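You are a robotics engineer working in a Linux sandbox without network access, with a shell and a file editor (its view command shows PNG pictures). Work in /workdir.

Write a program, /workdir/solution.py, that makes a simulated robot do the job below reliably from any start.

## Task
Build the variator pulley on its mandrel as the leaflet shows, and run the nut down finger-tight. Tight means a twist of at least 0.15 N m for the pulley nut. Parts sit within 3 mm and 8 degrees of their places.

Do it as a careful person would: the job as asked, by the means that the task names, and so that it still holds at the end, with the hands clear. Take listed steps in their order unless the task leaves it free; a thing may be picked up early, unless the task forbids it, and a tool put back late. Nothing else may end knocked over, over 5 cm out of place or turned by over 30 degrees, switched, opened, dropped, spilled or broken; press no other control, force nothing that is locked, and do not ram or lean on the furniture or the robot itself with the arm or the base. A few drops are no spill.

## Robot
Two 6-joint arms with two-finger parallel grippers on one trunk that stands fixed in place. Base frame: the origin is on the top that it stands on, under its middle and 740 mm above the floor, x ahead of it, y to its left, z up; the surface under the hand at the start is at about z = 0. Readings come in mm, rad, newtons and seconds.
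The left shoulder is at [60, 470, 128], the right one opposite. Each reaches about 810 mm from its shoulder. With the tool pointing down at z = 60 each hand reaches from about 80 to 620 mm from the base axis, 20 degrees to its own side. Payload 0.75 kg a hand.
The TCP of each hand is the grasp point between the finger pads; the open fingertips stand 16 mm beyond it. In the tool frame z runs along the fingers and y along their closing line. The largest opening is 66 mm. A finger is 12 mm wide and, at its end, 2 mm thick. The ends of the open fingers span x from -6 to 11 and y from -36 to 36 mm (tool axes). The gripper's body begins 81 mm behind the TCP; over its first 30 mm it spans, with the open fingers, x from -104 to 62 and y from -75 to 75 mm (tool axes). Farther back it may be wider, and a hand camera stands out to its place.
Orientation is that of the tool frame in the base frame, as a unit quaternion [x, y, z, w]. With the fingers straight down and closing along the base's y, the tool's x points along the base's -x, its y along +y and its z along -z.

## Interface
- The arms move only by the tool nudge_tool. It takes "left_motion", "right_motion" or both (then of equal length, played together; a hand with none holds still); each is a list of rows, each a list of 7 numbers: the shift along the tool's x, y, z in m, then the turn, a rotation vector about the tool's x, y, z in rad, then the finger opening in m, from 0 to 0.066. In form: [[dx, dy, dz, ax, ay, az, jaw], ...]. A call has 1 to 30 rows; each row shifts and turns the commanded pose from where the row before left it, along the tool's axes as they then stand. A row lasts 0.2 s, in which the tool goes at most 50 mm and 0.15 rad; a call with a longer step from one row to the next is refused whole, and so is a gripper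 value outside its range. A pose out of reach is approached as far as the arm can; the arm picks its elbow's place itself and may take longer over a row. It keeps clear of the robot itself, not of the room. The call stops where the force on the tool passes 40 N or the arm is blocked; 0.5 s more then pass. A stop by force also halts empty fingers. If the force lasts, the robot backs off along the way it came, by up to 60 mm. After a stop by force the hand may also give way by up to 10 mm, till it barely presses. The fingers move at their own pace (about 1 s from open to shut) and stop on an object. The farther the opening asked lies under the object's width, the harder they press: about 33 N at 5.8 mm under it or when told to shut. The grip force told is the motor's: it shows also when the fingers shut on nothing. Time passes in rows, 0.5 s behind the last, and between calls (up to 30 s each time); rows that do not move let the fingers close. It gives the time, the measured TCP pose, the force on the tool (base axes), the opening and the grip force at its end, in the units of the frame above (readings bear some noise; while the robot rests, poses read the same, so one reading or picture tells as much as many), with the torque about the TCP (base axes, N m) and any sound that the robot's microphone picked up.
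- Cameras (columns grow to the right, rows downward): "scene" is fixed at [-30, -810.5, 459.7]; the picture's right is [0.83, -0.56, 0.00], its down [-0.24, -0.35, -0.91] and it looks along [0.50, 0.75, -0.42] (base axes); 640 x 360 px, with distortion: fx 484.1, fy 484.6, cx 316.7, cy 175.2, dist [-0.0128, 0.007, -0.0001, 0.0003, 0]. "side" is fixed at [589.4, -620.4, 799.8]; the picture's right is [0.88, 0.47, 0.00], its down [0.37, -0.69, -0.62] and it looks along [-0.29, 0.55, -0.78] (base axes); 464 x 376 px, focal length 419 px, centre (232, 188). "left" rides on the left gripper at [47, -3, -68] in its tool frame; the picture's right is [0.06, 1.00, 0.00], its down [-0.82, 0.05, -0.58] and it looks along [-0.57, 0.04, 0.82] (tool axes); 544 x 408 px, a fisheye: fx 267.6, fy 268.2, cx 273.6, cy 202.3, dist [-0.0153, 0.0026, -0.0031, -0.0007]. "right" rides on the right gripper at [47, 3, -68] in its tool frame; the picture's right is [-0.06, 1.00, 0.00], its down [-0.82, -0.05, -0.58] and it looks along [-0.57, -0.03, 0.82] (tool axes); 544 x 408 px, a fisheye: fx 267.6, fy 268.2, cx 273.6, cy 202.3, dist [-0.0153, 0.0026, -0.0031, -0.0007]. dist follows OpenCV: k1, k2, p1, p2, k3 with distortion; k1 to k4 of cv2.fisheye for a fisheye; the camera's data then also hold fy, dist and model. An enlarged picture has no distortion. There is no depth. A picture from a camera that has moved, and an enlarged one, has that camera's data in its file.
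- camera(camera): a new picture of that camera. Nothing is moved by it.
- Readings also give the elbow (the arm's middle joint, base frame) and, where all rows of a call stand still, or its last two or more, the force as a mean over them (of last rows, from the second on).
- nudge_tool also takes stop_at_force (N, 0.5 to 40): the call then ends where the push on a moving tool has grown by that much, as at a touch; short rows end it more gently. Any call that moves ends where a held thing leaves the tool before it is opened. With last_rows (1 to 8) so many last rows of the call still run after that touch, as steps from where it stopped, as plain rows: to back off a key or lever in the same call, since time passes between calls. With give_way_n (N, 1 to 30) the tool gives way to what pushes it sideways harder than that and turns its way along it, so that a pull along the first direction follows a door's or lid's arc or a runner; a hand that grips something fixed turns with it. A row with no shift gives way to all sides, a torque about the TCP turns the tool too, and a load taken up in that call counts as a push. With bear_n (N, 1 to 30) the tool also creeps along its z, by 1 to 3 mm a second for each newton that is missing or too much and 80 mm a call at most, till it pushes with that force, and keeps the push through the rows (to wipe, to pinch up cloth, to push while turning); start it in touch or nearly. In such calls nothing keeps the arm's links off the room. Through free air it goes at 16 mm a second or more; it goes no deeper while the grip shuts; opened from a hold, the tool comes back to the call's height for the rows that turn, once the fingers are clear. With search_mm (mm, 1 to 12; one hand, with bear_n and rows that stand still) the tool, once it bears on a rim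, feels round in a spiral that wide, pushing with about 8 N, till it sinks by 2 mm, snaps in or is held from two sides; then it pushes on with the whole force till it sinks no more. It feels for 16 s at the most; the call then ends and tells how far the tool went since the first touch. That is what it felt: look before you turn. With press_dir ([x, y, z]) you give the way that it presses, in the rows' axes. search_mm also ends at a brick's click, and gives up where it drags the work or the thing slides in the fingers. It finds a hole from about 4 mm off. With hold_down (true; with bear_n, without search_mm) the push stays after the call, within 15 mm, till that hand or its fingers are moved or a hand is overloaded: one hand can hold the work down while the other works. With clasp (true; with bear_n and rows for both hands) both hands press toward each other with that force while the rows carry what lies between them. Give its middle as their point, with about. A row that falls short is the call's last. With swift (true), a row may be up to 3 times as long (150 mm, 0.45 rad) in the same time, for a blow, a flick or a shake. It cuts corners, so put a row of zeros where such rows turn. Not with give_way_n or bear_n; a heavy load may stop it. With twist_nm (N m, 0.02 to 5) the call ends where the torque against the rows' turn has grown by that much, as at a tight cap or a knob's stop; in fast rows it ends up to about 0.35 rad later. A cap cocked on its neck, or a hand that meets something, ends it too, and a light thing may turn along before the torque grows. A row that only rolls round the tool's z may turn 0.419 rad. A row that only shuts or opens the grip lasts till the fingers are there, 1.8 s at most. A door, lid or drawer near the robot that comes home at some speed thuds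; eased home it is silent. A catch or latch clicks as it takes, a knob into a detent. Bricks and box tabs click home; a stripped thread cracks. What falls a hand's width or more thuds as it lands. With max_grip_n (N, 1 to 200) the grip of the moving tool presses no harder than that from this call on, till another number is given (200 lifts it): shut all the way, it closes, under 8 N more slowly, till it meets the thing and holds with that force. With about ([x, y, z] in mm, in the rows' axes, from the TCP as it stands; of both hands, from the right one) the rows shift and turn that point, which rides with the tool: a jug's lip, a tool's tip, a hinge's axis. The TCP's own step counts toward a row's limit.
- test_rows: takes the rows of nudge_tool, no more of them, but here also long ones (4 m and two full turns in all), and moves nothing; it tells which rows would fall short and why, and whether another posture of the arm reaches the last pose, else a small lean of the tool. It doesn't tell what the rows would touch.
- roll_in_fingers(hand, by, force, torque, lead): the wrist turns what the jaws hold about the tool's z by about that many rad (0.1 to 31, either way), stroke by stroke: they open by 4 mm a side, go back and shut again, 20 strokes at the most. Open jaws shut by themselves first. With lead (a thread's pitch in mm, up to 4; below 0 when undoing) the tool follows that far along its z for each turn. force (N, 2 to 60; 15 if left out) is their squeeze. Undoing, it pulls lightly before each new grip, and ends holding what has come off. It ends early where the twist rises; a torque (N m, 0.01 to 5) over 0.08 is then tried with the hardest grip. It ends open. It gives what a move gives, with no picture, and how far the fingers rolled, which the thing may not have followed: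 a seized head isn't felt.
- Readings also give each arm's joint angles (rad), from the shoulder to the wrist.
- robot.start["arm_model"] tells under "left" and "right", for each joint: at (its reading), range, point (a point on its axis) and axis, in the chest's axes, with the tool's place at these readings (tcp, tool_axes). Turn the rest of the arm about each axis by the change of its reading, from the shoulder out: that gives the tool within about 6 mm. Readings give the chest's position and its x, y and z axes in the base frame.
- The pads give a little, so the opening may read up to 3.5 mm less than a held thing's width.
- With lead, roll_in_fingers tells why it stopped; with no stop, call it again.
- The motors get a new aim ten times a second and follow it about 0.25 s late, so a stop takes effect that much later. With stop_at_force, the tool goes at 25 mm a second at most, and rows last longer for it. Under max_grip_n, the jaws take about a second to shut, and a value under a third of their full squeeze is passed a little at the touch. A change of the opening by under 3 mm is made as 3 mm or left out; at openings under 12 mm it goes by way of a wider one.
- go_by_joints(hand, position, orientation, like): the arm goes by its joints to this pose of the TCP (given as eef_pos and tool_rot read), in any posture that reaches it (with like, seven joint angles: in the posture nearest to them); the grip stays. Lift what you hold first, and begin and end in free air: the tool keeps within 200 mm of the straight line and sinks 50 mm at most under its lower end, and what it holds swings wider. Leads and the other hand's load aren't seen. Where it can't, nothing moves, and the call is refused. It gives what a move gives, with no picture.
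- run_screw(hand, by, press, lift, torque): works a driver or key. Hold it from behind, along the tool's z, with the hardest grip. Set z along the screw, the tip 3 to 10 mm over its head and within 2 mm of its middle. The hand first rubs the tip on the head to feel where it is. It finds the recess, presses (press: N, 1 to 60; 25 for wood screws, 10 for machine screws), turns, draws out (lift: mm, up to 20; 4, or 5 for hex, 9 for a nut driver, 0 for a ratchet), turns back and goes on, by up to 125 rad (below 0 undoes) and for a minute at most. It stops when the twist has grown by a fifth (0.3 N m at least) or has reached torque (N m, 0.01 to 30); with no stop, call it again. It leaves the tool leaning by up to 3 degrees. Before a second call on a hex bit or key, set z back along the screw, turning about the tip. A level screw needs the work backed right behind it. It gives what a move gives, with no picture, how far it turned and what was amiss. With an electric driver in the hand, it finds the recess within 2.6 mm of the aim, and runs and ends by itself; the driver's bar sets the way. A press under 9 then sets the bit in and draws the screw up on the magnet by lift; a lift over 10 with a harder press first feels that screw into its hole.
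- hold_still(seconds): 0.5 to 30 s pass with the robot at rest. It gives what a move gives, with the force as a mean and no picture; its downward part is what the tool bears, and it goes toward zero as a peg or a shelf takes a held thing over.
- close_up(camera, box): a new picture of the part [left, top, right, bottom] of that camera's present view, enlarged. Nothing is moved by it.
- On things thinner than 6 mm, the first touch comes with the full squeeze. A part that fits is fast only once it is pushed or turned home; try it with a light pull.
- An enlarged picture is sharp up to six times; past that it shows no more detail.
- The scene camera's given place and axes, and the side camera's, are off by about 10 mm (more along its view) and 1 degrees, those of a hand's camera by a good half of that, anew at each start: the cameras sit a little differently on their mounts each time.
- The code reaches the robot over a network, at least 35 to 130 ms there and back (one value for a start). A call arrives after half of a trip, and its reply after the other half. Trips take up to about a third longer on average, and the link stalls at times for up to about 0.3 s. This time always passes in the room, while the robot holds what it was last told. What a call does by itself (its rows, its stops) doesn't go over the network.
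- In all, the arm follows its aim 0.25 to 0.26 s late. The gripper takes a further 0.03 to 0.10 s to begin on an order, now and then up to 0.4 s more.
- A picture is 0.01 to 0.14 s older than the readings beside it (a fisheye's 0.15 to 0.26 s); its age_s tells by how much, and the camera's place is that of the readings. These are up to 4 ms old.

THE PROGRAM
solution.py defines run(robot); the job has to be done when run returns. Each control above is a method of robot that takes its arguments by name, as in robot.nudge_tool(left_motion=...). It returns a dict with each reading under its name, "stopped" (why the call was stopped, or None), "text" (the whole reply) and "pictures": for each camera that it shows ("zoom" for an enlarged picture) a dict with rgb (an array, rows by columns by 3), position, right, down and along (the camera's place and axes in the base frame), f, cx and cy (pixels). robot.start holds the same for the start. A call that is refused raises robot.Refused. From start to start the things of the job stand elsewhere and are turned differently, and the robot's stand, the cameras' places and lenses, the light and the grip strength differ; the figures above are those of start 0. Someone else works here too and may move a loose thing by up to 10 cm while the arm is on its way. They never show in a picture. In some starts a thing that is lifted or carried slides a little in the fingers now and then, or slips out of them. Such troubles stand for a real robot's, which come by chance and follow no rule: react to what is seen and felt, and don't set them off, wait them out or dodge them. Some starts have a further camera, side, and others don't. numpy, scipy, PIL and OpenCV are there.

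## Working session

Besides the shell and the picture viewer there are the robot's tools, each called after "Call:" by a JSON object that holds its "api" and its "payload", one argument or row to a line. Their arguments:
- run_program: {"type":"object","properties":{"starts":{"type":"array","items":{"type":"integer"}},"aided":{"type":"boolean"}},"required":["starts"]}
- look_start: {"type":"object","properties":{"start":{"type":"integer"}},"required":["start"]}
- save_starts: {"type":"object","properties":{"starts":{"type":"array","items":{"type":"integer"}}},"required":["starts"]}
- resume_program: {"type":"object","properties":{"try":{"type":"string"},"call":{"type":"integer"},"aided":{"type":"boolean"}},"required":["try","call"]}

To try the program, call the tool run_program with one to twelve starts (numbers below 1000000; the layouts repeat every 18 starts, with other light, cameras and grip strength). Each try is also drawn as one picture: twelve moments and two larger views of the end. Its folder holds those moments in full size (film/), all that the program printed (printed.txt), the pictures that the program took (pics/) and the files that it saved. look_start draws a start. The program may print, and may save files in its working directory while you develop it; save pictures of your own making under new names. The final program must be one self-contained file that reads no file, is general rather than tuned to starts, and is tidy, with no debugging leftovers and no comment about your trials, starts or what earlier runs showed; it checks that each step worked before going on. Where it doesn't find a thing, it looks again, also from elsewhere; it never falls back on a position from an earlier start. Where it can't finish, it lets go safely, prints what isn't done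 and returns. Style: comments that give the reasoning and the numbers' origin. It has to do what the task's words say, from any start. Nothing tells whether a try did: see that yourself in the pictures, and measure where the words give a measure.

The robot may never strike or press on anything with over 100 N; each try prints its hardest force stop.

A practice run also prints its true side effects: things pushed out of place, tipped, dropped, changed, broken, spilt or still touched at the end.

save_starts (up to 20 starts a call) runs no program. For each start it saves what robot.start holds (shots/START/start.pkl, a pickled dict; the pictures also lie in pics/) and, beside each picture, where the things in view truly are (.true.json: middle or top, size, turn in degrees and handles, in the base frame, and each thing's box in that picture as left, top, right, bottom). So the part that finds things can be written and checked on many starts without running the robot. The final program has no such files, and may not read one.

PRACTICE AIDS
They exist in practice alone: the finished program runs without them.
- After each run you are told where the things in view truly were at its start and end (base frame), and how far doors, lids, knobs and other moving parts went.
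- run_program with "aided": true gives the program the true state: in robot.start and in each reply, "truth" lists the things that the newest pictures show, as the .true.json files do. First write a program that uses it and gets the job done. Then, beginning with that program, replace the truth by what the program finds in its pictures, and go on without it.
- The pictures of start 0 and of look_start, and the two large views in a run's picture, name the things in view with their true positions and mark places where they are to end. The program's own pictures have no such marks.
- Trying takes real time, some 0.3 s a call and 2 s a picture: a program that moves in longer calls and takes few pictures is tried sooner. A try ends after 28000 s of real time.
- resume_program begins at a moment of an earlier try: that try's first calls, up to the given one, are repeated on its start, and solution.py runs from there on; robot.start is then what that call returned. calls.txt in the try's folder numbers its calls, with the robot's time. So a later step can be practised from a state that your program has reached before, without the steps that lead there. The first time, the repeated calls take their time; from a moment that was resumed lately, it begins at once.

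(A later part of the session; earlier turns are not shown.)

```bash
cd /workdir && cat src/a_geom.py src/b_view.py
```

```text
import collections
import contextlib
import functools
import itertools
import math

import cv2
import numpy as np
from scipy import ndimage
from scipy.optimize import least_squares
from scipy.spatial.transform import Rotation

DEG = math.pi / 180
X, Y, Z = np.eye(3)
inv = np.linalg.inv


# --------------------------------------------------------------------------
# Poses are 4x4 matrices; lengths are in mm.
# --------------------------------------------------------------------------

def rot(vector):
    return cv2.Rodrigues(np.asarray(vector, float))[0]


def rotvec(matrix):
    m = matrix
    sine = np.array([m[2, 1] - m[1, 2], m[0, 2] - m[2, 0], m[1, 0] - m[0, 1]]) / 2
    cosine, size = (m[0, 0] + m[1, 1] + m[2, 2] - 1) / 2, math.sqrt(sine @ sine)
    if cosine < -0.99:
        return Rotation.from_matrix(m[:3, :3]).as_rotvec()
    return sine * (math.atan2(size, cosine) / size if size > 1e-12 else 1.0)


def spin(axis, angles):
    """Rotation matrices round one axis by an angle or an array of them."""
    x, y, z = axis
    cross = np.array([[0, -z, y], [z, 0, -x], [-y, x, 0]])
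    angles = np.asarray(angles)[..., None, None]
    return np.eye(3) + np.sin(angles) * cross + (1 - np.cos(angles)) * (cross @ cross)


def pose(position=(0, 0, 0), rotation=np.eye(3)):
    """A pose, or a stack of them if positions or rotations come as stacks."""
    out = np.zeros(np.broadcast_shapes(np.shape(position)[:-1], np.shape(rotation)[:-2]) + (4, 4))
    out[..., :3, :3], out[..., :3, 3], out[..., 3, 3] = rotation, position, 1
    return out


def turned(vector, about=(0, 0, 0)):
    """The pose that turns by a rotation vector round a point."""
    rotation = rot(vector)
    return pose(about - rotation @ about, rotation)


def upright(position, yaw=0.0):
    return pose(position, spin(Z, yaw))


def raised(p, height):
    return pose(Z * height) @ p


def apply(p, points):
    return np.asarray(points, float) @ p[:3, :3].T + p[:3, 3]


def unit(v):
    v = np.asarray(v, float)
    return v / (np.linalg.norm(v, axis=-1, keepdims=True) + 1e-12)


def norm(v):
    return float(np.linalg.norm(v))


def wrap(angle, period=2 * math.pi):
    return (angle + period / 2) % period - period / 2


def heading(v):
    return math.atan2(v[1], v[0])


def polar(radius, angle, z=0.0):
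    return np.array([radius * math.cos(angle), radius * math.sin(angle), z])


def angle_between(a, b):
    return math.acos(np.clip(unit(a) @ unit(b), -1, 1))


def swing(a, b):
    """Rotation vector of the shortest turn from direction a to direction b."""
    return unit(np.cross(a, b)) * angle_between(a, b)


def difference(a, b):
    """Shift and turn, in the outer axes, that lead from pose b to pose a."""
    return np.r_[a[:3, 3] - b[:3, 3], rotvec(a[:3, :3] @ b[:3, :3].T)]


def displaced(p, step):
    return pose(p[:3, 3] + step[:3], rot(step[3:]) @ p[:3, :3])


# --------------------------------------------------------------------------
# Shapes: triangles that hide things, and edges that show in a picture.
# --------------------------------------------------------------------------

NOTHING = np.zeros((0, 3, 3))


class Shape:
    def __init__(self):
        self.triangles = NOTHING
        self.points = np.zeros((0, 3))
        self.tangents = np.zeros((0, 3))
        self.cylinders = []

    def line(self, a, b, step=1.0):
        a, b = np.asarray(a, float), np.asarray(b, float)
        count = max(1, round(norm(b - a) / step))
        share = (np.arange(count)[:, None] + 0.5) / count
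        return self._edge(a + share * (b - a), np.tile(unit(b - a), (count, 1)))

    def outline(self, corners, step=1.0):
        for a, b in zip(corners, np.roll(corners, -1, axis=0)):
            self.line(a, b, step)
        return self

    def circle(self, radius, z, step=1.0, start=0.0, end=2 * math.pi):
        count = max(3, round((end - start) * radius / step))
        a = start + (end - start) * (np.arange(count) + 0.5) / count
        return self._edge(np.c_[radius * np.cos(a), radius * np.sin(a), np.full(count, z)],
                          np.c_[-np.sin(a), np.cos(a), np.zeros(count)])

    def flanks(self, radius, low, high, step=1.0):
        """The two outline edges of a cylinder round z; they depend on the view."""
        self.cylinders.append((radius, np.arange(low + step / 2, high, step)))
        return self

    def lathe(self, profile, sides=24):
        """Surface of revolution round z through the (radius, z) points."""
        a = np.arange(sides) * 2 * math.pi / sides
        rings = [np.c_[r * np.cos(a), r * np.sin(a), np.full(sides, z)] for r, z in profile]
        for lower, upper in zip(rings, rings[1:]):
            self._band(lower, upper)
        return self

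    def block(self, lower, upper):
        """Solid between two convex polygons with matching corners."""
        lower, upper = np.asarray(lower, float), np.asarray(upper, float)
        self._band(lower, upper)
        for cap in (lower, upper):
            self._faces([cap[[0, i, i + 1]] for i in range(1, len(cap) - 1)])
        return self

    def box(self, low, high):
        (x0, y0, z0), (x1, y1, z1) = low, high
        return self.block(rectangle(x0, x1, y0, y1, z0), rectangle(x0, x1, y0, y1, z1))

    def add(self, other, placement, edges=True):
        self._faces(apply(placement, other.triangles))
        if not edges:
            return self
        if placement[2, 2] > 0.999 and norm(placement[:2, 3]) < 0.5:
            self.cylinders += [(radius, heights + placement[2, 3]) for radius, heights in other.cylinders]
        return self._edge(apply(placement, other.points), other.tangents @ placement[:3, :3].T)

    def samples(self, eye):
        """Edge points and their directions for an eye given in the shape's own frame."""
        points, tangents = [self.points], [self.tangents]
        reach = math.hypot(eye[0], eye[1])
        for radius, heights in self.cylinders:
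            if reach > 1.5 * radius:
                for side in (-1, 1):
                    foot = polar(radius, heading(eye) + side * math.acos(radius / reach))
                    points.append(foot + heights[:, None] * Z)
                    tangents.append(np.tile(Z, (len(heights), 1)))
        return np.vstack(points), np.vstack(tangents)

    def _edge(self, points, tangents):
        self.points = np.vstack([self.points, points])
        self.tangents = np.vstack([self.tangents, tangents])
        return self

    def _faces(self, triangles):
        self.triangles = np.concatenate([self.triangles, np.reshape(triangles, (-1, 3, 3))])

    def _band(self, lower, upper):
        lower_next, upper_next = np.roll(lower, -1, axis=0), np.roll(upper, -1, axis=0)
        self._faces(np.stack([lower, lower_next, upper_next], axis=1))
        self._faces(np.stack([lower, upper_next, upper], axis=1))


def rectangle(x0, x1, y0, y1, z):
    return np.array([[x0, y0, z], [x1, y0, z], [x1, y1, z], [x0, y1, z]], float)


def hexagon(radius, z):
    return np.array([polar(radius, i * 60 * DEG, z) for i in range(6)])


def first_hit(eye, rays, triangles):
    """Distance along each unit ray to the nearest triangle (inf where there is none)."""
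    if not len(triangles) or not len(rays):
        return np.full(len(rays), np.inf)
    a, b, c = np.moveaxis(triangles - eye, 1, 0)
    walls = [np.cross(a, b), np.cross(b, c), np.cross(c, a)]
    volume = np.einsum('ij,ij->i', a, walls[1])
    u, v, w = (np.float32(rays) @ np.float32(wall.T * np.sign(volume)) for wall in walls)
    ray, face = np.nonzero((u > 0) & (v > 0) & (w > 0))
    out = np.full(len(rays), np.inf)
    np.minimum.at(out, ray, np.abs(volume[face]) / (u[ray, face] + v[ray, face] + w[ray, face]))
    return out


# --------------------------------------------------------------------------
# Pictures, and fitting a shape's edges to them.
# --------------------------------------------------------------------------

EDGE_FLOOR = 0.16   # colour step (root of 8-bit values, over 2 px) that stands out of the grain


class Lens:
    """Projection of one picture, in the camera's own frame."""

    def __init__(self, picture):
        self.focal = np.array([picture['f'], picture.get('fy', picture['f'])], float)
        self.centre = np.array([picture['cx'], picture['cy']], float) - 0.5
        self.model, self.dist = picture.get('model'), picture.get('dist')
        self.size = np.array(picture['rgb'].shape[1::-1])

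    def _radius(self, angle):
        """Distance from the picture's centre, in focal lengths, of a ray so far off the axis."""
        if self.model == 'fisheye':
            return angle * np.polyval([*self.dist[::-1], 1], angle ** 2)
        r = np.tan(np.minimum(angle, 1.5))
        return r * np.polyval([self.dist[1], self.dist[0], 1], r ** 2) if self.model else r

    def pixels(self, points):
        side = np.linalg.norm(points[..., :2], axis=-1, keepdims=True) + 1e-9
        radius = self._radius(np.arctan2(side, points[..., 2:]))
        return points[..., :2] / side * radius * self.focal + self.centre

    def rays(self, pixels):
        flat = (pixels - self.centre) / self.focal
        angles = np.linspace(0, 1.4, 1400)
        angle = np.interp(np.linalg.norm(flat, axis=-1, keepdims=True), self._radius(angles), angles)
        return np.concatenate([unit(flat) * np.sin(angle), np.cos(angle)], axis=-1)

    def shows(self, pixels, margin=2):
        inside = np.all((pixels >= margin) & (pixels <= self.size - 1 - margin), axis=-1)
        if self.model == 'fisheye':  # the image circle ends 1.07 focal lengths out
            inside &= np.linalg.norm((pixels - self.centre) / self.focal, axis=-1) < 1.03
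        return inside


def stated_pose(picture):
    u, _, vt = np.linalg.svd(np.column_stack([picture[k] for k in ('right', 'down', 'along')]))
    return pose(picture['position'], u @ vt)


def lookup(image, pixels):
    """Bilinear values of an image at an (n, m, 2) array of pixel places."""
    return cv2.remap(image, np.float32(pixels), None, cv2.INTER_LINEAR, borderMode=cv2.BORDER_REPLICATE)


class View:
    """A picture with its lens, the camera's pose, and the tints in which that camera shows the table."""

    def __init__(self, picture, camera, table):
        self.lens, self.camera, self.table, self.rgb = Lens(picture), camera, table, picture['rgb']
        # The square root evens out contrast between lit and shaded places.
        self.tone = cv2.GaussianBlur(np.sqrt(np.float32(self.rgb) + 4), (0, 0), 0.8)
        self.blockers, self.maps = NOTHING, {}

    @property
    def eye(self):
        return self.camera[:3, 3]

    def pixels(self, points):
        return self.lens.pixels(apply(inv(self.camera), points))

    def rays(self, pixels):
        return self.lens.rays(np.asarray(pixels, float)) @ self.camera[:3, :3].T

    def on_level(self, pixels, z):
        rays = self.rays(pixels)
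        return self.eye + rays * (z - self.eye[2]) / np.minimum(rays[..., 2:], -1e-3)

    def scale(self, point):
        """Pixels per mm at a point, across the line of sight."""
        across = unit(np.cross(point - self.eye, self.camera[:3, 1]))
        return norm(self.pixels(point + across) - self.pixels(point))

    def sees(self, points, triangles, slack=0.7):
        """Which points lie in the picture with nothing in front of them."""
        seen = self.lens.shows(self.pixels(points))
        offsets = points[seen] - self.eye
        hit = first_hit(self.eye, unit(offsets), np.concatenate([triangles, self.blockers]))
        seen[seen] = hit > np.linalg.norm(offsets, axis=1) - slack
        return seen

    def tints(self, pixels):
        """How pale (short of green), how warm and how bright places are. Against the table, the light's cast drops out."""
        red, green, blue = np.moveaxis(np.log(lookup(self.tone, pixels) ** 2 + 2), -1, 0)
        return np.stack([(red + blue) / 2 - green, red - blue, green], axis=-1) - self.table

    def coloured(self, kind, placement, hiding=NOTHING):
        """The share of a part's visible surface that has the colour it should."""
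        corners = self.pixels(apply(placement, kind.corners))
        grid = np.stack(np.meshgrid(*np.linspace(corners.min(axis=0), corners.max(axis=0), 24).T), axis=-1)
        rays = self.rays(grid.reshape(-1, 2))
        own = first_hit(self.eye, rays, apply(placement, kind.shape.triangles))
        seen = (own < first_hit(self.eye, rays, np.concatenate([hiding, self.blockers]))) & self.lens.shows(grid).ravel()
        tints = self.tints(grid).reshape(-1, 3)[seen]
        return np.sum(np.all((tints > kind.colour[0]) & (tints < kind.colour[1]), axis=1)) / max(len(tints), 30)

    def edge_samples(self, shape, placement, hiding=NOTHING, most=1500):
        """The shape's visible edge points and their directions."""
        points, tangents = shape.samples(apply(inv(placement), self.eye))
        chosen = slice(None, None, math.ceil(len(points) / most))
        points, tangents = apply(placement, points[chosen]), tangents[chosen] @ placement[:3, :3].T
        seen = self.sees(points, np.concatenate([apply(placement, shape.triangles), hiding]))
        seen &= np.abs(np.sum(unit(points - self.eye) * tangents, axis=1)) < 0.985
        return points[seen], tangents[seen]

    def edge_normals(self, points, tangents):
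        """Pixel places of edge points, and the unit normals of the edges there."""
        pixels = self.pixels(points)
        along = unit(self.pixels(points + 0.1 * tangents) - pixels)
        return pixels, np.stack([-along[..., 1], along[..., 0]], axis=-1)

    def find_edges(self, pixels, normals, reach, keep=3):
        """Offsets along each normal of the strongest colour steps, and their strengths."""
        step = max(0.5, reach / 24)
        count = math.ceil(reach / step) + 3
        offsets = np.arange(-count, count + 1) * step
        along = np.c_[normals[:, 1], -normals[:, 0]][:, None]
        line = pixels[:, None] + normals[:, None] * offsets[:, None]
        profile = sum(lookup(self.tone, line + along * shift) for shift in (-3, -1.5, 0, 1.5, 3)) / 5
        lag = max(1, round(1 / step))
        slope = np.linalg.norm(profile[:, 2 * lag:] - profile[:, :-2 * lag], axis=2)
        before, here, after = slope[:, :-2], slope[:, 1:-1], slope[:, 2:]
        peaks = np.where((here > before) & (here >= after) & (here > EDGE_FLOOR), here, 0)
        place = offsets[lag + 1:-lag - 1] + step * 0.5 * (after - before) / np.maximum(2 * here - before - after, 1e-6)
        best = np.argsort(-peaks, axis=1)[:, :keep]
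        return np.take_along_axis(place, best, 1), np.take_along_axis(peaks, best, 1)

    def edge_maps(self, shrink):
        """For each of eight directions, how clear an edge lies near each place of the shrunk picture."""
        if shrink not in self.maps:
            small = cv2.resize(self.tone, None, fx=1 / shrink, fy=1 / shrink, interpolation=cv2.INTER_AREA)
            gx, gy = (cv2.Sobel(small, -1, a, 1 - a) / 4 for a in (1, 0))
            maps = []
            for angle in np.arange(8) * math.pi / 8:
                c, s = math.cos(angle), math.sin(angle)
                clear = np.linalg.norm(c * gx + s * gy, axis=2) - 1.5 * np.linalg.norm(s * gx - c * gy, axis=2)
                clear = cv2.dilate(np.maximum(clear - EDGE_FLOOR, 0), np.ones((3, 3)))
                maps.append(clear / (clear + 4 * EDGE_FLOOR))
            self.maps[shrink] = np.array(maps)
        return self.maps[shrink]

    def slide(self, shape, placement, reach, hiding=NOTHING, shrink=2):
        """Shift a shape across the view, by up to reach mm, to where its edges agree best."""
        points, tangents = self.edge_samples(shape, placement, hiding, most=240)
        if len(points) < 12:
            return 0.0, placement
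        pixels, normals = self.edge_normals(points, tangents)
        middle = points.mean(axis=0)
        r = math.ceil(reach * self.scale(middle) / shrink)
        maps = np.pad(self.edge_maps(shrink), ((0, 0), (r, r + 1), (r, r + 1)))
        kinds = np.round(np.arctan2(normals[:, 1], normals[:, 0]) * 8 / math.pi).astype(int) % 8
        score = sum(maps[kind, v:v + 2 * r + 1, u:u + 2 * r + 1]
                    for kind, (u, v) in zip(kinds, np.int32((pixels + 0.5) / shrink)))
        score = cv2.GaussianBlur(score / len(points), (0, 0), 0.8)
        shift = shrink * (np.array(np.unravel_index(score.argmax(), score.shape))[::-1] - r)
        moved = self.eye + self.rays(self.pixels(middle) + shift) * norm(middle - self.eye)
        return float(score.max()), pose(moved - middle) @ placement


def edge_weights(misfit, strength, spread):
    """How much each candidate edge counts, given how far it lies from the model's edge."""
    like = np.minimum(strength / (4 * EDGE_FLOOR), 1) * np.exp(-0.5 * (misfit / spread) ** 2)
    return like / (like.sum(axis=1, keepdims=True) + 0.15)


Fit = collections.namedtuple('Fit', 'pose match support')
# A shape in a picture, the triangles that hide it, and its pose on the body that is being fitted.
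Sight = collections.namedtuple('Sight', 'view shape hiding offset', defaults=(NOTHING, np.eye(4)))


def fit_edges(sights, start, spread, frame=None, expected=None, reaches=(8, 5, 3, 2)):
    """Move a pose till the shape's edges lie on the pictures' edges.

    spread: how far the pose may be from the expected one, in mm along and degrees round
    the axes of frame (by default the base's axes through the shape's origin).
    match is the share of the visible edges that were found. support weighs the edges found
    against those missed, so that of two poses that both match, the one that explains more wins.
    """
    expected = start if expected is None else expected
    frame = pose(start[:3, 3]) if frame is None else frame
    prior = np.diag(1 / (np.array(spread) * [1, 1, 1, DEG, DEG, DEG]) ** 2)
    current = start
    for reach in reaches:
        found = []
        for view, shape, hiding, offset in sights:
            points, tangents = view.edge_samples(shape, current @ offset, hiding)
            if len(points) >= 12:
                pixels, normals = view.edge_normals(points, tangents)
                across = unit(np.cross(tangents, points - view.eye))
                gain = np.sum((view.pixels(points + 0.1 * across) - pixels) * normals, axis=1) / 0.1
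                slope = across * gain[:, None] @ frame[:3, :3]
                # Neighbouring samples share their errors: the shape is good to about 0.06 mm, an edge
                # to half a pixel, and a picture is worth some forty independent samples.
                trust = min(1, 40 / len(points)) / (0.5 ** 2 + (0.06 * gain) ** 2)
                found.append((np.c_[slope, np.cross(apply(inv(frame), points), slope)], trust,
                              *view.find_edges(pixels, normals, reach)))
        if not found:
            return Fit(start, 0.0, 0.0)
        jacobian, trust, offsets, strengths = (np.concatenate(column) for column in zip(*found))
        so_far = difference(inv(frame) @ current @ inv(expected) @ frame, np.eye(4))
        step = np.zeros(6)
        for share in (2, 2, 3, 3, 4, 4):
            weights = edge_weights(offsets - (jacobian @ step)[:, None], strengths, max(reach / share, 0.8))
            information = jacobian.T @ (jacobian * (trust * weights.sum(axis=1))[:, None])
            step = np.linalg.solve(information + prior,
                                   jacobian.T @ (trust * np.sum(weights * offsets, axis=1)) - prior @ so_far)
        current = frame @ pose(step[:3], rot(step[3:])) @ inv(frame) @ current
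    found = weights.sum(axis=1)
    return Fit(current, float(found.mean()), float(np.sum(found - 0.4)))


def best_fits(view, kind, guesses, spread, reach, hiding=NOTHING, keep=3, frame=None):
    """Fits from the most promising of several guesses, each up to reach mm off; the best comes first."""
    # Shrunk to a radius of some 35 px, a shape may be 5 degrees or a twentieth of its size off.
    shrink = int(np.clip(round(kind.radius * view.scale(apply(guesses[0], kind.middle)) / 35), 2, 6))
    slid = [view.slide(kind.shape, guess, reach, hiding, shrink) + (guess,) for guess in guesses]
    fits = []
    for _, start, guess in sorted(slid, key=lambda s: -s[0])[:keep]:
        fits.append(fit_edges([Sight(view, kind.shape, hiding)], start, spread,
                              pose(apply(start, kind.middle)) if frame is None else frame, guess,
                              reaches=(4 * shrink, 3 * shrink, 2 * shrink, 4, 3, 2)))
    return sorted(fits, key=lambda fit: -fit.support)
```

```bash
cd /workdir && cat src/c_parts.py src/d_kin.py src/e_arm.py
```

```text
# --------------------------------------------------------------------------
# The things, as measured from enlarged pictures. A part has z along its axis
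# (or up, as it is built in) and its origin at the middle of its foot.
# --------------------------------------------------------------------------

SEAT_Z = 44.4          # top of the fixed face's cone, on which the bush stands
TIP_Z = 101.9          # end of the mandrel's thread
BUSH_HEIGHT = 33.0
PLATE_HEIGHT = 10.6
WASHER_HEIGHT = 3.0
TRAY_Z, BAR_Y = 8.0, -64.0     # a tray's thickness; the place of the bar across the narrow one
RIB_TOP = 38.0         # above the sliding face's foot, like its rim
TIP = pose((3.3, 0, 16), rot(Y * 4.05 * DEG))   # middle of the fingers' ends, and their lean, in the tool


def post_shape():
    """The round part of the mandrel: the fixed face, the shaft and its thread."""
    shape = Shape().lathe([(0, 29.3), (56, 29.3), (56, 32.2), (40, 36.2), (6.85, SEAT_Z)], 32)
    shape.lathe([(6.85, SEAT_Z), (6.85, 86.6), (5.95, 87.6), (5.95, 100.4), (4.9, TIP_Z), (0, TIP_Z)], 16)
    shape.circle(56, 32.2, 2.5).circle(56, 29.3, 5).circle(6.85, SEAT_Z).circle(4.9, TIP_Z, 0.6)
    return shape.flanks(6.85, 46, 86).flanks(5.95, 89, 100, 0.7)


def bolt_shape(z):
    return Shape().block(hexagon(4.2, z), hexagon(4.2, z + 3.5)).outline(hexagon(4.2, z + 3.5), 1.4)


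def mandrel_shape():
    """The whole mandrel. Its blue base has edges only, because parts may stand on it."""
    shape = post_shape()
    for sx, sy in itertools.product((-1, 1), repeat=2):
        shape.add(bolt_shape(10), upright((sx * 53, sy * 63, 0), 90 * DEG))
    for side in (-1, 1):
        shape.line((side * 64.6, -62, 9.3), (side * 64.6, 62, 9.3), 3)
        shape.line((-52, side * 74.8, 9.3), (52, side * 74.8, 9.3), 3)
    return shape


def bush_shape():
    h = BUSH_HEIGHT
    shape = Shape().lathe([(7.05, 0), (9.2, 0), (10, 0.9), (10, h - 0.9), (9.2, h), (7.05, h), (7.05, 0)])
    for rim, end in ((0.9, 0), (h - 0.9, h)):
        shape.circle(10, rim, 0.7).circle(9.2, end, 0.7).circle(7.05, end, 0.5)
    return shape.flanks(10, 1, h - 1, 0.5)


def face_shape():
    """The sliding face, with a rib on x and the roller channels at 30, 90, ... degrees."""
    shape = Shape().lathe([(14, 0), (56, 10), (56, 12.6), (48, 12.6), (48, RIB_TOP), (44.6, RIB_TOP),
                           (44.6, 18.2), (17.6, 12)], 36)
    shape.lathe([(17.6, 12), (17.6, 24.2), (14, 24.2), (14, 31.2), (11.2, 31.2), (10.16, 30.2), (10.16, 0), (14, 0)])
    shape.circle(56, 12.6, 3).circle(48, RIB_TOP, 2).circle(44.6, RIB_TOP, 2)
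    shape.circle(14, 31.2).circle(11.2, 31.2).circle(17.6, 24.2, 2).circle(14, 24.2, 2)

    def wedge(channel, z):
        half = (43.3 - 2 * channel) * math.tan(30 * DEG)
        return np.array([(2 * channel, 0, z), (43.3, -half, z), (43.3, half, z)])

    wall = Shape().block(wedge(7.62, 12), wedge(7.62, 21.2)).block(wedge(8.62, 21.2), wedge(8.62, 22.2))
    point, left, right = wedge(8.62, 22.2)
    wall.line(point, left, 1.5).line(point, right, 1.5)
    rib = Shape().box((36.4, -2, 22.2), (44.6, 2, 36.1))
    rib.block(rectangle(36.4, 44.6, -2, 2, 36.1), rectangle(36.4, 44.6, -1.07, 1.07, RIB_TOP))
    rib.line((36.4, -1.07, RIB_TOP), (36.4, 1.07, RIB_TOP), 0.4)
    for side in (-1, 1):
        rib.line((36.4, side * 2, 36.1), (44.6, side * 2, 36.1), 0.7)
        rib.line((36.4, side * 1.07, RIB_TOP), (44.6, side * 1.07, RIB_TOP), 0.7)
        rib.line((36.4, side * 2, 22.2), (36.4, side * 2, 36.1), 0.7)
    for i in range(6):
        shape.add(wall, turned(Z * i * 60 * DEG))
    for i in range(3):
        shape.add(rib, turned(Z * i * 120 * DEG))
    return shape


def plate_shape():
    """The ramp plate, with a notch on x."""
    radius, thick, half, bottom = 43.7, 2.5, 5.73, 31.2
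    gap, mouth = math.asin(half / radius), math.sqrt(radius ** 2 - half ** 2)
    sector = np.array([polar(radius, a) for a in np.linspace(gap, 120 * DEG - gap, 10)]
                      + [polar(9, 90 * DEG - 9.5 * DEG), polar(9, 30 * DEG + 9.5 * DEG)])
    third = Shape().block(sector, sector + Z * thick).box((7.15, -half, 0), (bottom, half, thick))
    third.circle(radius, thick, 1.5, gap, 120 * DEG - gap).circle(radius, 0, 3, gap, 120 * DEG - gap)
    for z in (0, thick):
        third.line((bottom, -half, z), (bottom, half, z), 0.7)
        for side in (-1, 1):
            third.line((bottom, side * half, z), (mouth, side * half, z), 0.7)
    pad = Shape().box((17.5, -5.1, thick), (38.7, 5.1, 3.9)).outline(rectangle(17.5, 38.7, -5.1, 5.1, 3.9), 3)
    shape = Shape().lathe([(12, 0), (12, PLATE_HEIGHT), (7.15, PLATE_HEIGHT), (7.15, 0)])
    for i in range(3):
        shape.add(third, turned(Z * i * 120 * DEG))
    for i in range(6):
        shape.add(pad, turned(Z * (30 + i * 60) * DEG))
    return shape.circle(12, PLATE_HEIGHT, 0.7).circle(7.15, PLATE_HEIGHT, 0.5).circle(12, thick)


def roller_shape():
    """A roller, with its origin in its middle."""
    shape = Shape().lathe([(0, -7), (8.2, -7), (9, -6.2), (9, 6.2), (8.2, 7), (0, 7)], 20).flanks(9, -6, 6, 0.35)
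    for end in (-1, 1):
        shape.circle(9, end * 6.2, 0.7).circle(8.2, end * 7, 0.7).circle(6.6, end * 7.1).circle(3, end * 7.1)
    return shape


def guide_shape():
    """A slide guide: a head 11 x 16 on two legs, with the slot for the rib open toward x."""
    shape = Shape().box((-5.5, -8, 13), (5.5, 8, 20)).box((-5.5, -8, 10), (-1.5, 8, 13))
    shape.box((-5.5, -5.1, 1.9), (-1.5, 5.1, 10)).box((-5.5, -4.1, 0), (-1.5, 4.1, 1.9))
    shape.outline(rectangle(-5.5, 5.5, -8, 8, 20), 0.5)
    edges = [((-5.5, -4.1, 0), (-5.5, 4.1, 0)), ((-1.5, -8, 20), (-1.5, 8, 20))]     # a seam shows on its top
    for s in (-1, 1):
        shape.box((-1.5, s * 2.28, 10), (5.5, s * 8, 13)).box((-1.5, s * 2.28, 1.9), (5.5, s * 5.1, 10))
        edges += [((-5.5, s * 8, 10), (5.5, s * 8, 10)), ((-5.5, s * 4.1, 0), (5.5, s * 4.1, 0)),
                  ((5.5, s * 2.28, 1.9), (5.5, s * 2.28, 13)), ((5.5, s * 2.28, 13), (5.5, 0, 13))]
        for x in (-5.5, 5.5):
            edges += [((x, s * 8, 10), (x, s * 8, 20)), ((x, s * 8, 10), (x, s * 5.1, 10)),
                      ((x, s * 5.1, 10), (x, s * 5.1, 1.9)), ((x, s * 5.1, 1.9), (x, s * 4.1, 0))]
    for a, b in edges:
        shape.line(a, b, 0.5)
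    return shape


def washer_shape():
    h = WASHER_HEIGHT
    shape = Shape().lathe([(6.35, 0.45), (6.8, 0), (15, 0), (15, h), (6.8, h), (6.35, h - 0.45), (6.35, 0.45)])
    for side, bore in ((0, 0.45), (h, h - 0.45)):
        shape.circle(15, side, 0.6).circle(6.8, side, 1.5).circle(6.35, bore, 0.6)
    return shape


def nut_shape():
    """The flange nut, with corners on x and flats 19 mm apart across y."""
    shape = Shape().lathe([(6.14, 14), (6.14, 0), (12.5, 0), (12.5, 2.1), (9.5, 2.1)])
    shape.block(hexagon(10.95, 2.1), hexagon(10.95, 13.9)).outline(hexagon(10.6, 14), 0.5)
    for corner in hexagon(10.95, 0):
        shape.line(corner + Z * 2.1, corner + Z * 13.5, 0.7)
    shape.outline(hexagon(10.95, 2.1)).circle(12.5, 2.1, 0.7).circle(12.5, 0, 0.7)
    return shape.circle(6.14, 14, 0.5).circle(6.14, 0, 0.5)


def tray_shape():
    """The narrow tray: a board with three pockets, and a bar with a peg that is meant for the washer."""
    shape = Shape()
    boxes = [((-25, -107.5, 0), (25, 107.5, TRAY_Z), 3), ((-16, BAR_Y - 4, TRAY_Z), (16, BAR_Y + 4, 16), 1)]
    for y in (-14, 28, 70):
        boxes.append(((-8.8, y - 9.3, TRAY_Z), (8.8, y + 9.3, 12.3), 1))
        shape.outline(rectangle(-6.35, 6.35, y - 6.85, y + 6.85, 12.3))
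    for low, high, step in boxes:
        shape.box(low, high)
        for z in (low[2], high[2]):
            shape.outline(rectangle(low[0], high[0], low[1], high[1], z), step)
    for side in (-1, 1):
        shape.add(bolt_shape(TRAY_Z), upright((side * 18, -side * 100.5, 0), 90 * DEG))
    return shape.add(Shape().lathe([(5.2, 16), (5.2, 18.4), (0, 18.4)]).circle(5.2, 18.4), pose(Y * BAR_Y))


def leaflet_shape():
    """The leaflet: an A3 sheet that leans back on a prop, with its origin in the middle of its foot."""
    shape = Shape()
    for low in np.arange(0, 1, 0.04):
        shape.block(rectangle(145 * low + 0.5, 193, -211, 211, 267 * low),
                    rectangle(145 * (low + 0.04) + 0.5, 193, -211, 211, 267 * (low + 0.04)))
    return shape.outline(np.array([(0, -211, 0), (0, 211, 0), (145, 211, 267), (145, -211, 267)]), 6)


def finger_ring(opening, side, back):
    """Corners of a finger's cross-section so far behind its end. The pads part a little toward the hand."""
    half, inner = 5.05 + 0.28 * back, opening / 2 - 0.14 + 0.1 * back
    return apply(TIP, rectangle(-half, half, side * inner, side * (inner + 1.6 + 0.354 * back), -back))


def fingers_shape(opening):
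    shape = Shape()
    for side in (-1, 1):
        end, middle = finger_ring(opening, side, 0), finger_ring(opening, side, 45)
        shape.block(end, finger_ring(opening, side, 70)).outline(end, 0.4)
        for a, b in zip(end, middle):
            shape.line(a, b)
        window = finger_ring(opening, side, 17.7)[:2].mean(axis=0)   # point of the opening in the pad
        for share in (0.285, 0.715):
            shape.line(window, middle[0] + (middle[1] - middle[0]) * share)
    return shape


def grips(point, width, tilts, closings=(Y,), deeper=0.0, floor=-np.inf):
    """Tool poses in a part's frame, each with the width that it holds.

    The fingers come from the part's top, tilted by so many degrees round the closing line.
    Their ends meet the point, or go a little deeper, but keep their corners above the floor.
    """
    turns = [spin(closing, tilt * DEG) @ np.column_stack([np.cross(closing, -Z), closing, -Z])
             for closing in closings for tilt in tilts]
    tools = [pose(point, turn) @ pose(Z * deeper - TIP[:3, 3]) for turn in turns]
    return [(raised(tool, max(floor - apply(tool, finger_ring(width, 1, 0))[:, 2].min(), 0)), width) for tool in tools]


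# Pale, warm and bright. Wood is warm by 0.4 and the mandrel's base by -0.45; steel mirrors the table.
METAL = (-0.1, -0.28, -9), (0.28, 0.28, 9)
PLASTIC = (0.03, -0.28, -0.1), (0.28, 0.28, 9)
YELLOW = (-0.3, 0.2, -9), (0.06, 9, 9)
SCARLET = (0.3, 0.5, -9), (9, 9, 9)


class Kind:
    """What is known of one sort of part.

    colour: the least and the most of the tints that it shows.
    rests: the directions in the part that can point up when it lies still; the first is as built in.
    order: in how many turns round its z it looks the same (0 if it is round).
    ends: whether it is the same with its ends swapped.
    steady: how many of the rests, from the first on, it can be set down in.
    final: how many of the holds, from the first on, it can be built in with.
    """

    def __init__(self, name, count, shape, rests, order, holds=(), colour=METAL, ends=False, steady=None, final=None):
        self.name, self.count, self.shape, self.order, self.colour, self.ends = name, count, shape, order, colour, ends
        self.rests, self.steady, self.final = unit(rests), steady or len(rests), final or len(holds)
        self.grips, self.widths = np.array([g for g, _ in holds]), np.array([w for _, w in holds])
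        self.corners = np.unique(shape.triangles.reshape(-1, 3).round(2), axis=0)
        self.middle = Z * (self.corners[:, 2].min() + self.corners[:, 2].max()) / 2
        self.radius = float(np.linalg.norm(self.corners - self.middle, axis=1).max())
        self.symmetries = upright((0, 0, 0), np.linspace(0, 2 * math.pi, order or 24, endpoint=False))
        if ends:
            self.symmetries = np.concatenate([self.symmetries, self.symmetries @ turned(Y * math.pi, self.middle)])

    def resting(self, up, place, step):
        """The unlike poses, step apart in yaw, with that direction up and the middle over a place on the ground."""
        if abs(up[2]) > 0.999:
            period = 2 * math.pi / self.order if self.order else step
        else:
            period = math.pi if self.ends and not up[2] else 2 * math.pi
        tipped = rot(swing(up, Z)) if up[2] > -0.999 else rot(Y * math.pi)
        height = -((self.corners - self.middle) @ tipped[2]).min()
        turns = spin(Z, np.arange(0, period - 1e-6, step)) @ tipped
        return pose(place + Z * height - turns @ self.middle, turns)

    def equivalent(self, placement, like):
        """Of the poses that look the same as this one, the one that is turned most like another."""
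        same = max(placement @ self.symmetries, key=lambda p: np.sum(p[:3, :3] * like[:3, :3]))
        return same if self.order else pose(same[:3, 3], rot(swing(like[:3, 2], same[:3, 2])) @ like[:3, :3])

    def mismatch(self, a, b):
        """How far apart two poses of such a part are: mm at its middle, and degrees."""
        return norm(apply(a, self.middle) - apply(b, self.middle)), norm(difference(self.equivalent(a, b), b)[3:]) / DEG


ROUND_HUB = [polar(1, i * 15 * DEG) for i in range(8)]     # a third of a turn is all that differs
ALL_ROUND = range(-180, 180, 10)
# The fingers' ends go where they stay 2 mm or more above whatever the part stands on or in.
BUSH = Kind('steel bush', 1, bush_shape(), [Z, X], 0, grips(Z * 22, 20, range(-56, 57, 7)), ends=True)
FACE = Kind('sliding face', 1, face_shape(), [Z], 3, grips(Z * 26, 28, range(-24, 25, 6), ROUND_HUB, floor=25.7))
ROLLER = Kind('roller', 6, roller_shape(), [X, Z], 0, colour=SCARLET, ends=True,
              holds=[(pose(X * 2.5, np.column_stack([-Y, Z, -X])) @ pose(-TIP[:3, 3]), 14)]
              + grips(0 * Z, 18, range(-90, 91, 10), deeper=2), final=1)
PLATE = Kind('ramp plate', 1, plate_shape(), [Z], 3, grips(Z * 5.8, 24, range(-30, 31, 6), ROUND_HUB, floor=4))
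GUIDE = Kind('slide guide', 3, guide_shape(), [Z, X, -X, (0, 1, 0.36), (0, -1, 0.36), -Z], 1,
             grips(Z * 14.5, 16, ALL_ROUND, (Y, -Y)) + grips(Z * 14.5, 11, ALL_ROUND, (X, -X)), PLASTIC)
WASHER = Kind('washer', 1, washer_shape(), [Z, (0.18, 0, 1)], 0, grips(-0.3 * Z, 30, range(-16, 9, 6), floor=-0.7),
              YELLOW, ends=True, steady=1)
# The nut goes on by its flats. Corners and flange serve to set it upright.
NUT = Kind('nut', 1, nut_shape(), [Z, (0, 1, -0.21), -Z], 6,
           grips(Z * 6.5, 19, (0, -8, 8, -16, 16, -30, 30, -45, 45), floor=4.5) + grips(Z * 8, 21.9, range(-60, 61, 10), (X,))
           + grips(Z * 1, 25, range(120, 241, 10), (X,), deeper=2), final=5)
KINDS = [BUSH, FACE, ROLLER, PLATE, GUIDE, WASHER, NUT]     # in the leaflet's order
MANDREL = Kind('mandrel', 1, mandrel_shape(), [Z], 2)
TRAY = Kind('tray', 1, tray_shape(), [Z], 1)
LEAFLET = Kind('leaflet', 1, leaflet_shape(), [Z], 1)
POST = post_shape()


# --------------------------------------------------------------------------
# The arm's geometry: a two-link arm on a turntable, with a ball wrist.
# --------------------------------------------------------------------------

BASE, SHOULDER, ELBOW, FOREARM, WRIST, ROLL = range(6)
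MOVING = [0, 1, 3, 4, 5, 6]               # the readings list seven joints; the third is fixed
LEAST_BEND = 0.36   # rad; a straighter elbow's friction reads as a force near the robot's 40 N stop
BASE_LIMIT = 1.338  # rad; turned farther, the robot finds that the arm would meet its body
ELBOW_LIMIT = 595   # in y; a wall runs along the table's left end, an arm's width beyond that
LIMIT_MARGIN = np.array([0.012, 0.1, 0.1, 0.2, 0.1, 0.2])


class Chain:
    """Kinematics of one arm. Angles count the same way for both; the left one's readings are mirrored."""

    def __init__(self, start, side):
        model = start['arm_model'][side]
        points = np.array(model['point'])[MOVING]
        mirror = np.sign(model['axis'][0][2])
        self.signs = np.array([mirror, 1, 1, mirror, 1, mirror])
        self.limits = np.array(model['range'])[MOVING]
        self.limits[BASE] = -BASE_LIMIT, BASE_LIMIT
        self.offsets = np.zeros(6)      # true joint angles less their readings
        self.shoulder = points[SHOULDER] + start['chest position']
        base, shoulder = (np.array(model['at'])[MOVING] * self.signs)[:2]
        self.upper = (spin(Z, base) @ spin(Y, shoulder)).T @ (points[ELBOW] - points[SHOULDER]) * (1, 0, 1)
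        self.straight = math.atan2(self.upper[0], self.upper[2])    # the elbow's angle when it is straight
        self.lower = norm(points[WRIST] - points[ELBOW])
        self.hand = norm(model['tcp'] - points[WRIST])

    def links(self, q):
        """The tool's pose, and a point on each joint's axis and that axis."""
        table = spin(Z, q[BASE])
        elbow = self.shoulder + table @ spin(Y, q[SHOULDER]) @ self.upper
        forearm = table @ spin(Y, q[SHOULDER] + q[ELBOW]) @ spin(Z, q[FOREARM])
        wrist = elbow + self.lower * forearm[:, 2]
        tool = forearm @ spin(Y, q[WRIST]) @ spin(Z, q[ROLL])
        return (pose(wrist + self.hand * tool[:, 2], tool),
                np.array([self.shoulder, self.shoulder, elbow, wrist, wrist, wrist]),
                np.array([Z, table[:, 1], table[:, 1], forearm[:, 2], forearm[:, 1], tool[:, 2]]))

    def forward(self, q):
        return self.links(q)[0]

    def jacobian(self, q):
        tool, points, axes = self.links(q)
        return tool, np.vstack([np.cross(axes, tool[:3, 3] - points).T, axes.T])

    def inverse(self, tools):
        """Joint angles with the elbow up, for a pose or a stack of them; nan where out of reach."""
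        x, y, z = np.moveaxis(tools[..., :3, 3] - self.hand * tools[..., :3, 2] - self.shoulder, -1, 0)
        upper = norm(self.upper)
        cosine = (x * x + y * y + z * z - upper ** 2 - self.lower ** 2) / (2 * upper * self.lower)
        base, bend = np.arctan2(y, x), np.arccos(np.where(abs(cosine) <= 1, cosine, np.nan))
        shoulder = (np.arctan2(np.hypot(x, y), z) - self.straight
                    - np.arctan2(self.lower * np.sin(bend), upper + self.lower * np.cos(bend)))
        elbow = bend + self.straight
        m = spin(Y, -shoulder - elbow) @ spin(Z, -base) @ tools[..., :3, :3]
        return np.stack([base, shoulder, elbow, np.arctan2(m[..., 1, 2], m[..., 0, 2]),
                         np.arccos(np.clip(m[..., 2, 2], -1, 1)), np.arctan2(m[..., 2, 1], -m[..., 2, 0])], axis=-1)

    def reaching(self, tool):
        """Joint angles that put the TCP there, leaning the tool outward if the arm is too short otherwise."""
        upper = norm(self.upper)
        longest = math.sqrt(upper ** 2 + self.lower ** 2 + 2 * upper * self.lower * math.cos(LEAST_BEND))
        out = tool[:3, 3] - self.shoulder
        cosine = (out @ out + self.hand ** 2 - longest ** 2) / (2 * norm(out) * self.hand)
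        lean = angle_between(tool[:3, 2], out) - math.acos(np.clip(cosine, -1, 1))
        if lean > 0:
            tool = turned(unit(np.cross(tool[:3, 2], out)) * lean, tool[:3, 3]) @ tool
        return self.inverse(tool)

    def allows(self, q, margins=1):
        read, room = q - self.offsets, margins * LIMIT_MARGIN
        elbow = self.shoulder[1] + self.upper[2] * np.sin(q[..., SHOULDER]) * np.sin(q[..., BASE])
        return (np.all((read > self.limits[:, 0] + room) & (read < self.limits[:, 1] - room), axis=-1)
                & (elbow < ELBOW_LIMIT - 10 * margins))

    def strain(self, tools):
        """How awkward poses are: 0 for an easy one with the fingers straight down, inf if out of reach."""
        q = self.inverse(tools)
        bend = q[..., ELBOW] - self.straight
        lean = np.arccos(np.clip(-tools[..., 2, 2], -1, 1))
        strain = (lean / (30 * DEG)) ** 2 + (np.maximum(0.9 - bend, 0) / 0.3) ** 2 + (q[..., ROLL] / 3) ** 4
        return np.where(self.allows(q, 2.2) & (bend > LEAST_BEND + 0.08), strain, np.inf)


# --------------------------------------------------------------------------
# Driving an arm whose joints stick. A joint comes to rest at the edge of a
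# friction band behind its aim, so the aim is put that far ahead of it.
# --------------------------------------------------------------------------

BAND_MIDDLE = np.array([0, -19, -1, 0, -3, 0]) / 1000     # rad, from slow ramps of each joint
BAND_HALF = np.array([2.8, 14, 6, 1.5, 3, 2.5]) / 1000
STANDS_STILL = np.array([0.4, 0.4, 1, 1.5, 0.8, 2]) / 1000  # smaller steps are not worth asking for
ROW_SHIFT, ROW_TURN = 45.0, 0.147                          # just inside the limits of one row
FULL_OPENING = 66.0


class Arm:
    def __init__(self, robot, side):
        self.robot, self.side, self.chain = robot, side, Chain(robot.start, side)
        self.trim = np.zeros(6)         # what the friction model has been missing lately
        self.edge = np.array([1.0, -1, 1, 1, 1, 1])
        self.take(robot.start)
        self.opening = FULL_OPENING
        self.resynchronise()

    def read(self, name):
        return self.reply[f'{self.side}_{name}']

    def take(self, reply):
        self.reply = reply
        self.stated = pose(self.read('eef_pos'), Rotation.from_quat(self.read('tool_rot')).as_matrix())
        # The angles read to about 0.4 mrad and the position to 0.1 mm; together they are finer.
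        angles = np.array(self.read('joint angles'))[MOVING] * self.chain.signs
        tool, jacobian = self.chain.jacobian(angles)
        lever = jacobian[:3] / 0.1
        self.angles = angles + np.linalg.solve(lever.T @ lever + np.eye(6) / 0.0004 ** 2,
                                               lever.T @ (self.stated[:3, 3] - tool[:3, 3]) / 0.1)

    @property
    def q(self):
        return self.angles + self.chain.offsets

    @property
    def tool(self):
        return self.chain.forward(self.q)

    def resynchronise(self):
        """Rows are steps from a commanded pose that is never told, so command a known one."""
        self.command, self.aim = self.stated, self.angles
        with contextlib.suppress(self.robot.Refused):
            self.take(self.robot.go_by_joints(hand=self.side, position=self.read('eef_pos'),
                                              orientation=self.read('tool_rot'), like=self.read('joint angles')))

    def send(self, aims, **options):
        """Command these joint angles one after another. Tells whether the arm was left to do so."""
        rows = []
        for aim in aims:
            step = difference(self.chain.forward(aim), self.command)
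            count = max(1, math.ceil(norm(step[:3]) / ROW_SHIFT), math.ceil(norm(step[3:]) / ROW_TURN))
            for between in np.linspace(self.aim, aim, count + 1)[1:]:
                command = self.chain.forward(between)
                row = inv(self.command) @ command
                rows.append(np.r_[row[:3, 3] / 1000, rotvec(row), self.opening / 1000].tolist())
                self.command = command
            self.aim = aim
        for first in range(0, len(rows), 30):
            self.take(self.robot.nudge_tool(**{f'{self.side}_motion': rows[first:first + 30]}, **options))
            if self.reply['stopped']:
                self.command, self.aim = self.stated, self.angles
                return False
            if any('out of reach' in key for key in self.reply):
                self.resynchronise()
                return False
        return True

    def follow(self, path, rest=0, learn=True, start=None, **options):
        """Take the true joint angles along a path, then stand still for so many rows."""
        aims, aim, anchor = [], self.aim, self.q if start is None else start
        asked = np.zeros(6, bool)
        for q in path:
            moves = np.abs(q - anchor) > STANDS_STILL
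            self.edge = np.where(moves, np.sign(q - anchor), self.edge)
            anchor, asked = np.where(moves, q, anchor), asked | moves
            aim = np.where(moves, q - self.chain.offsets + BAND_MIDDLE + self.edge * BAND_HALF + self.trim, aim)
            aims.append(aim)
        before, aim_before = self.angles, self.aim  # DBG
        done = self.send(aims + [aim] * rest, **options)
        ARMLOG.append((self.side, before, aim_before, np.array(aims), np.array(path) - self.chain.offsets, self.angles, done, learn, rest, self.read('contact_force'), getattr(self, 'load', None) and self.load.kind.name, self.edge, self.trim))  # DBG
        if done and learn:
            self.trim = np.clip(self.trim + 0.6 * asked * (anchor - self.q), -0.03, 0.03)
        return done
```

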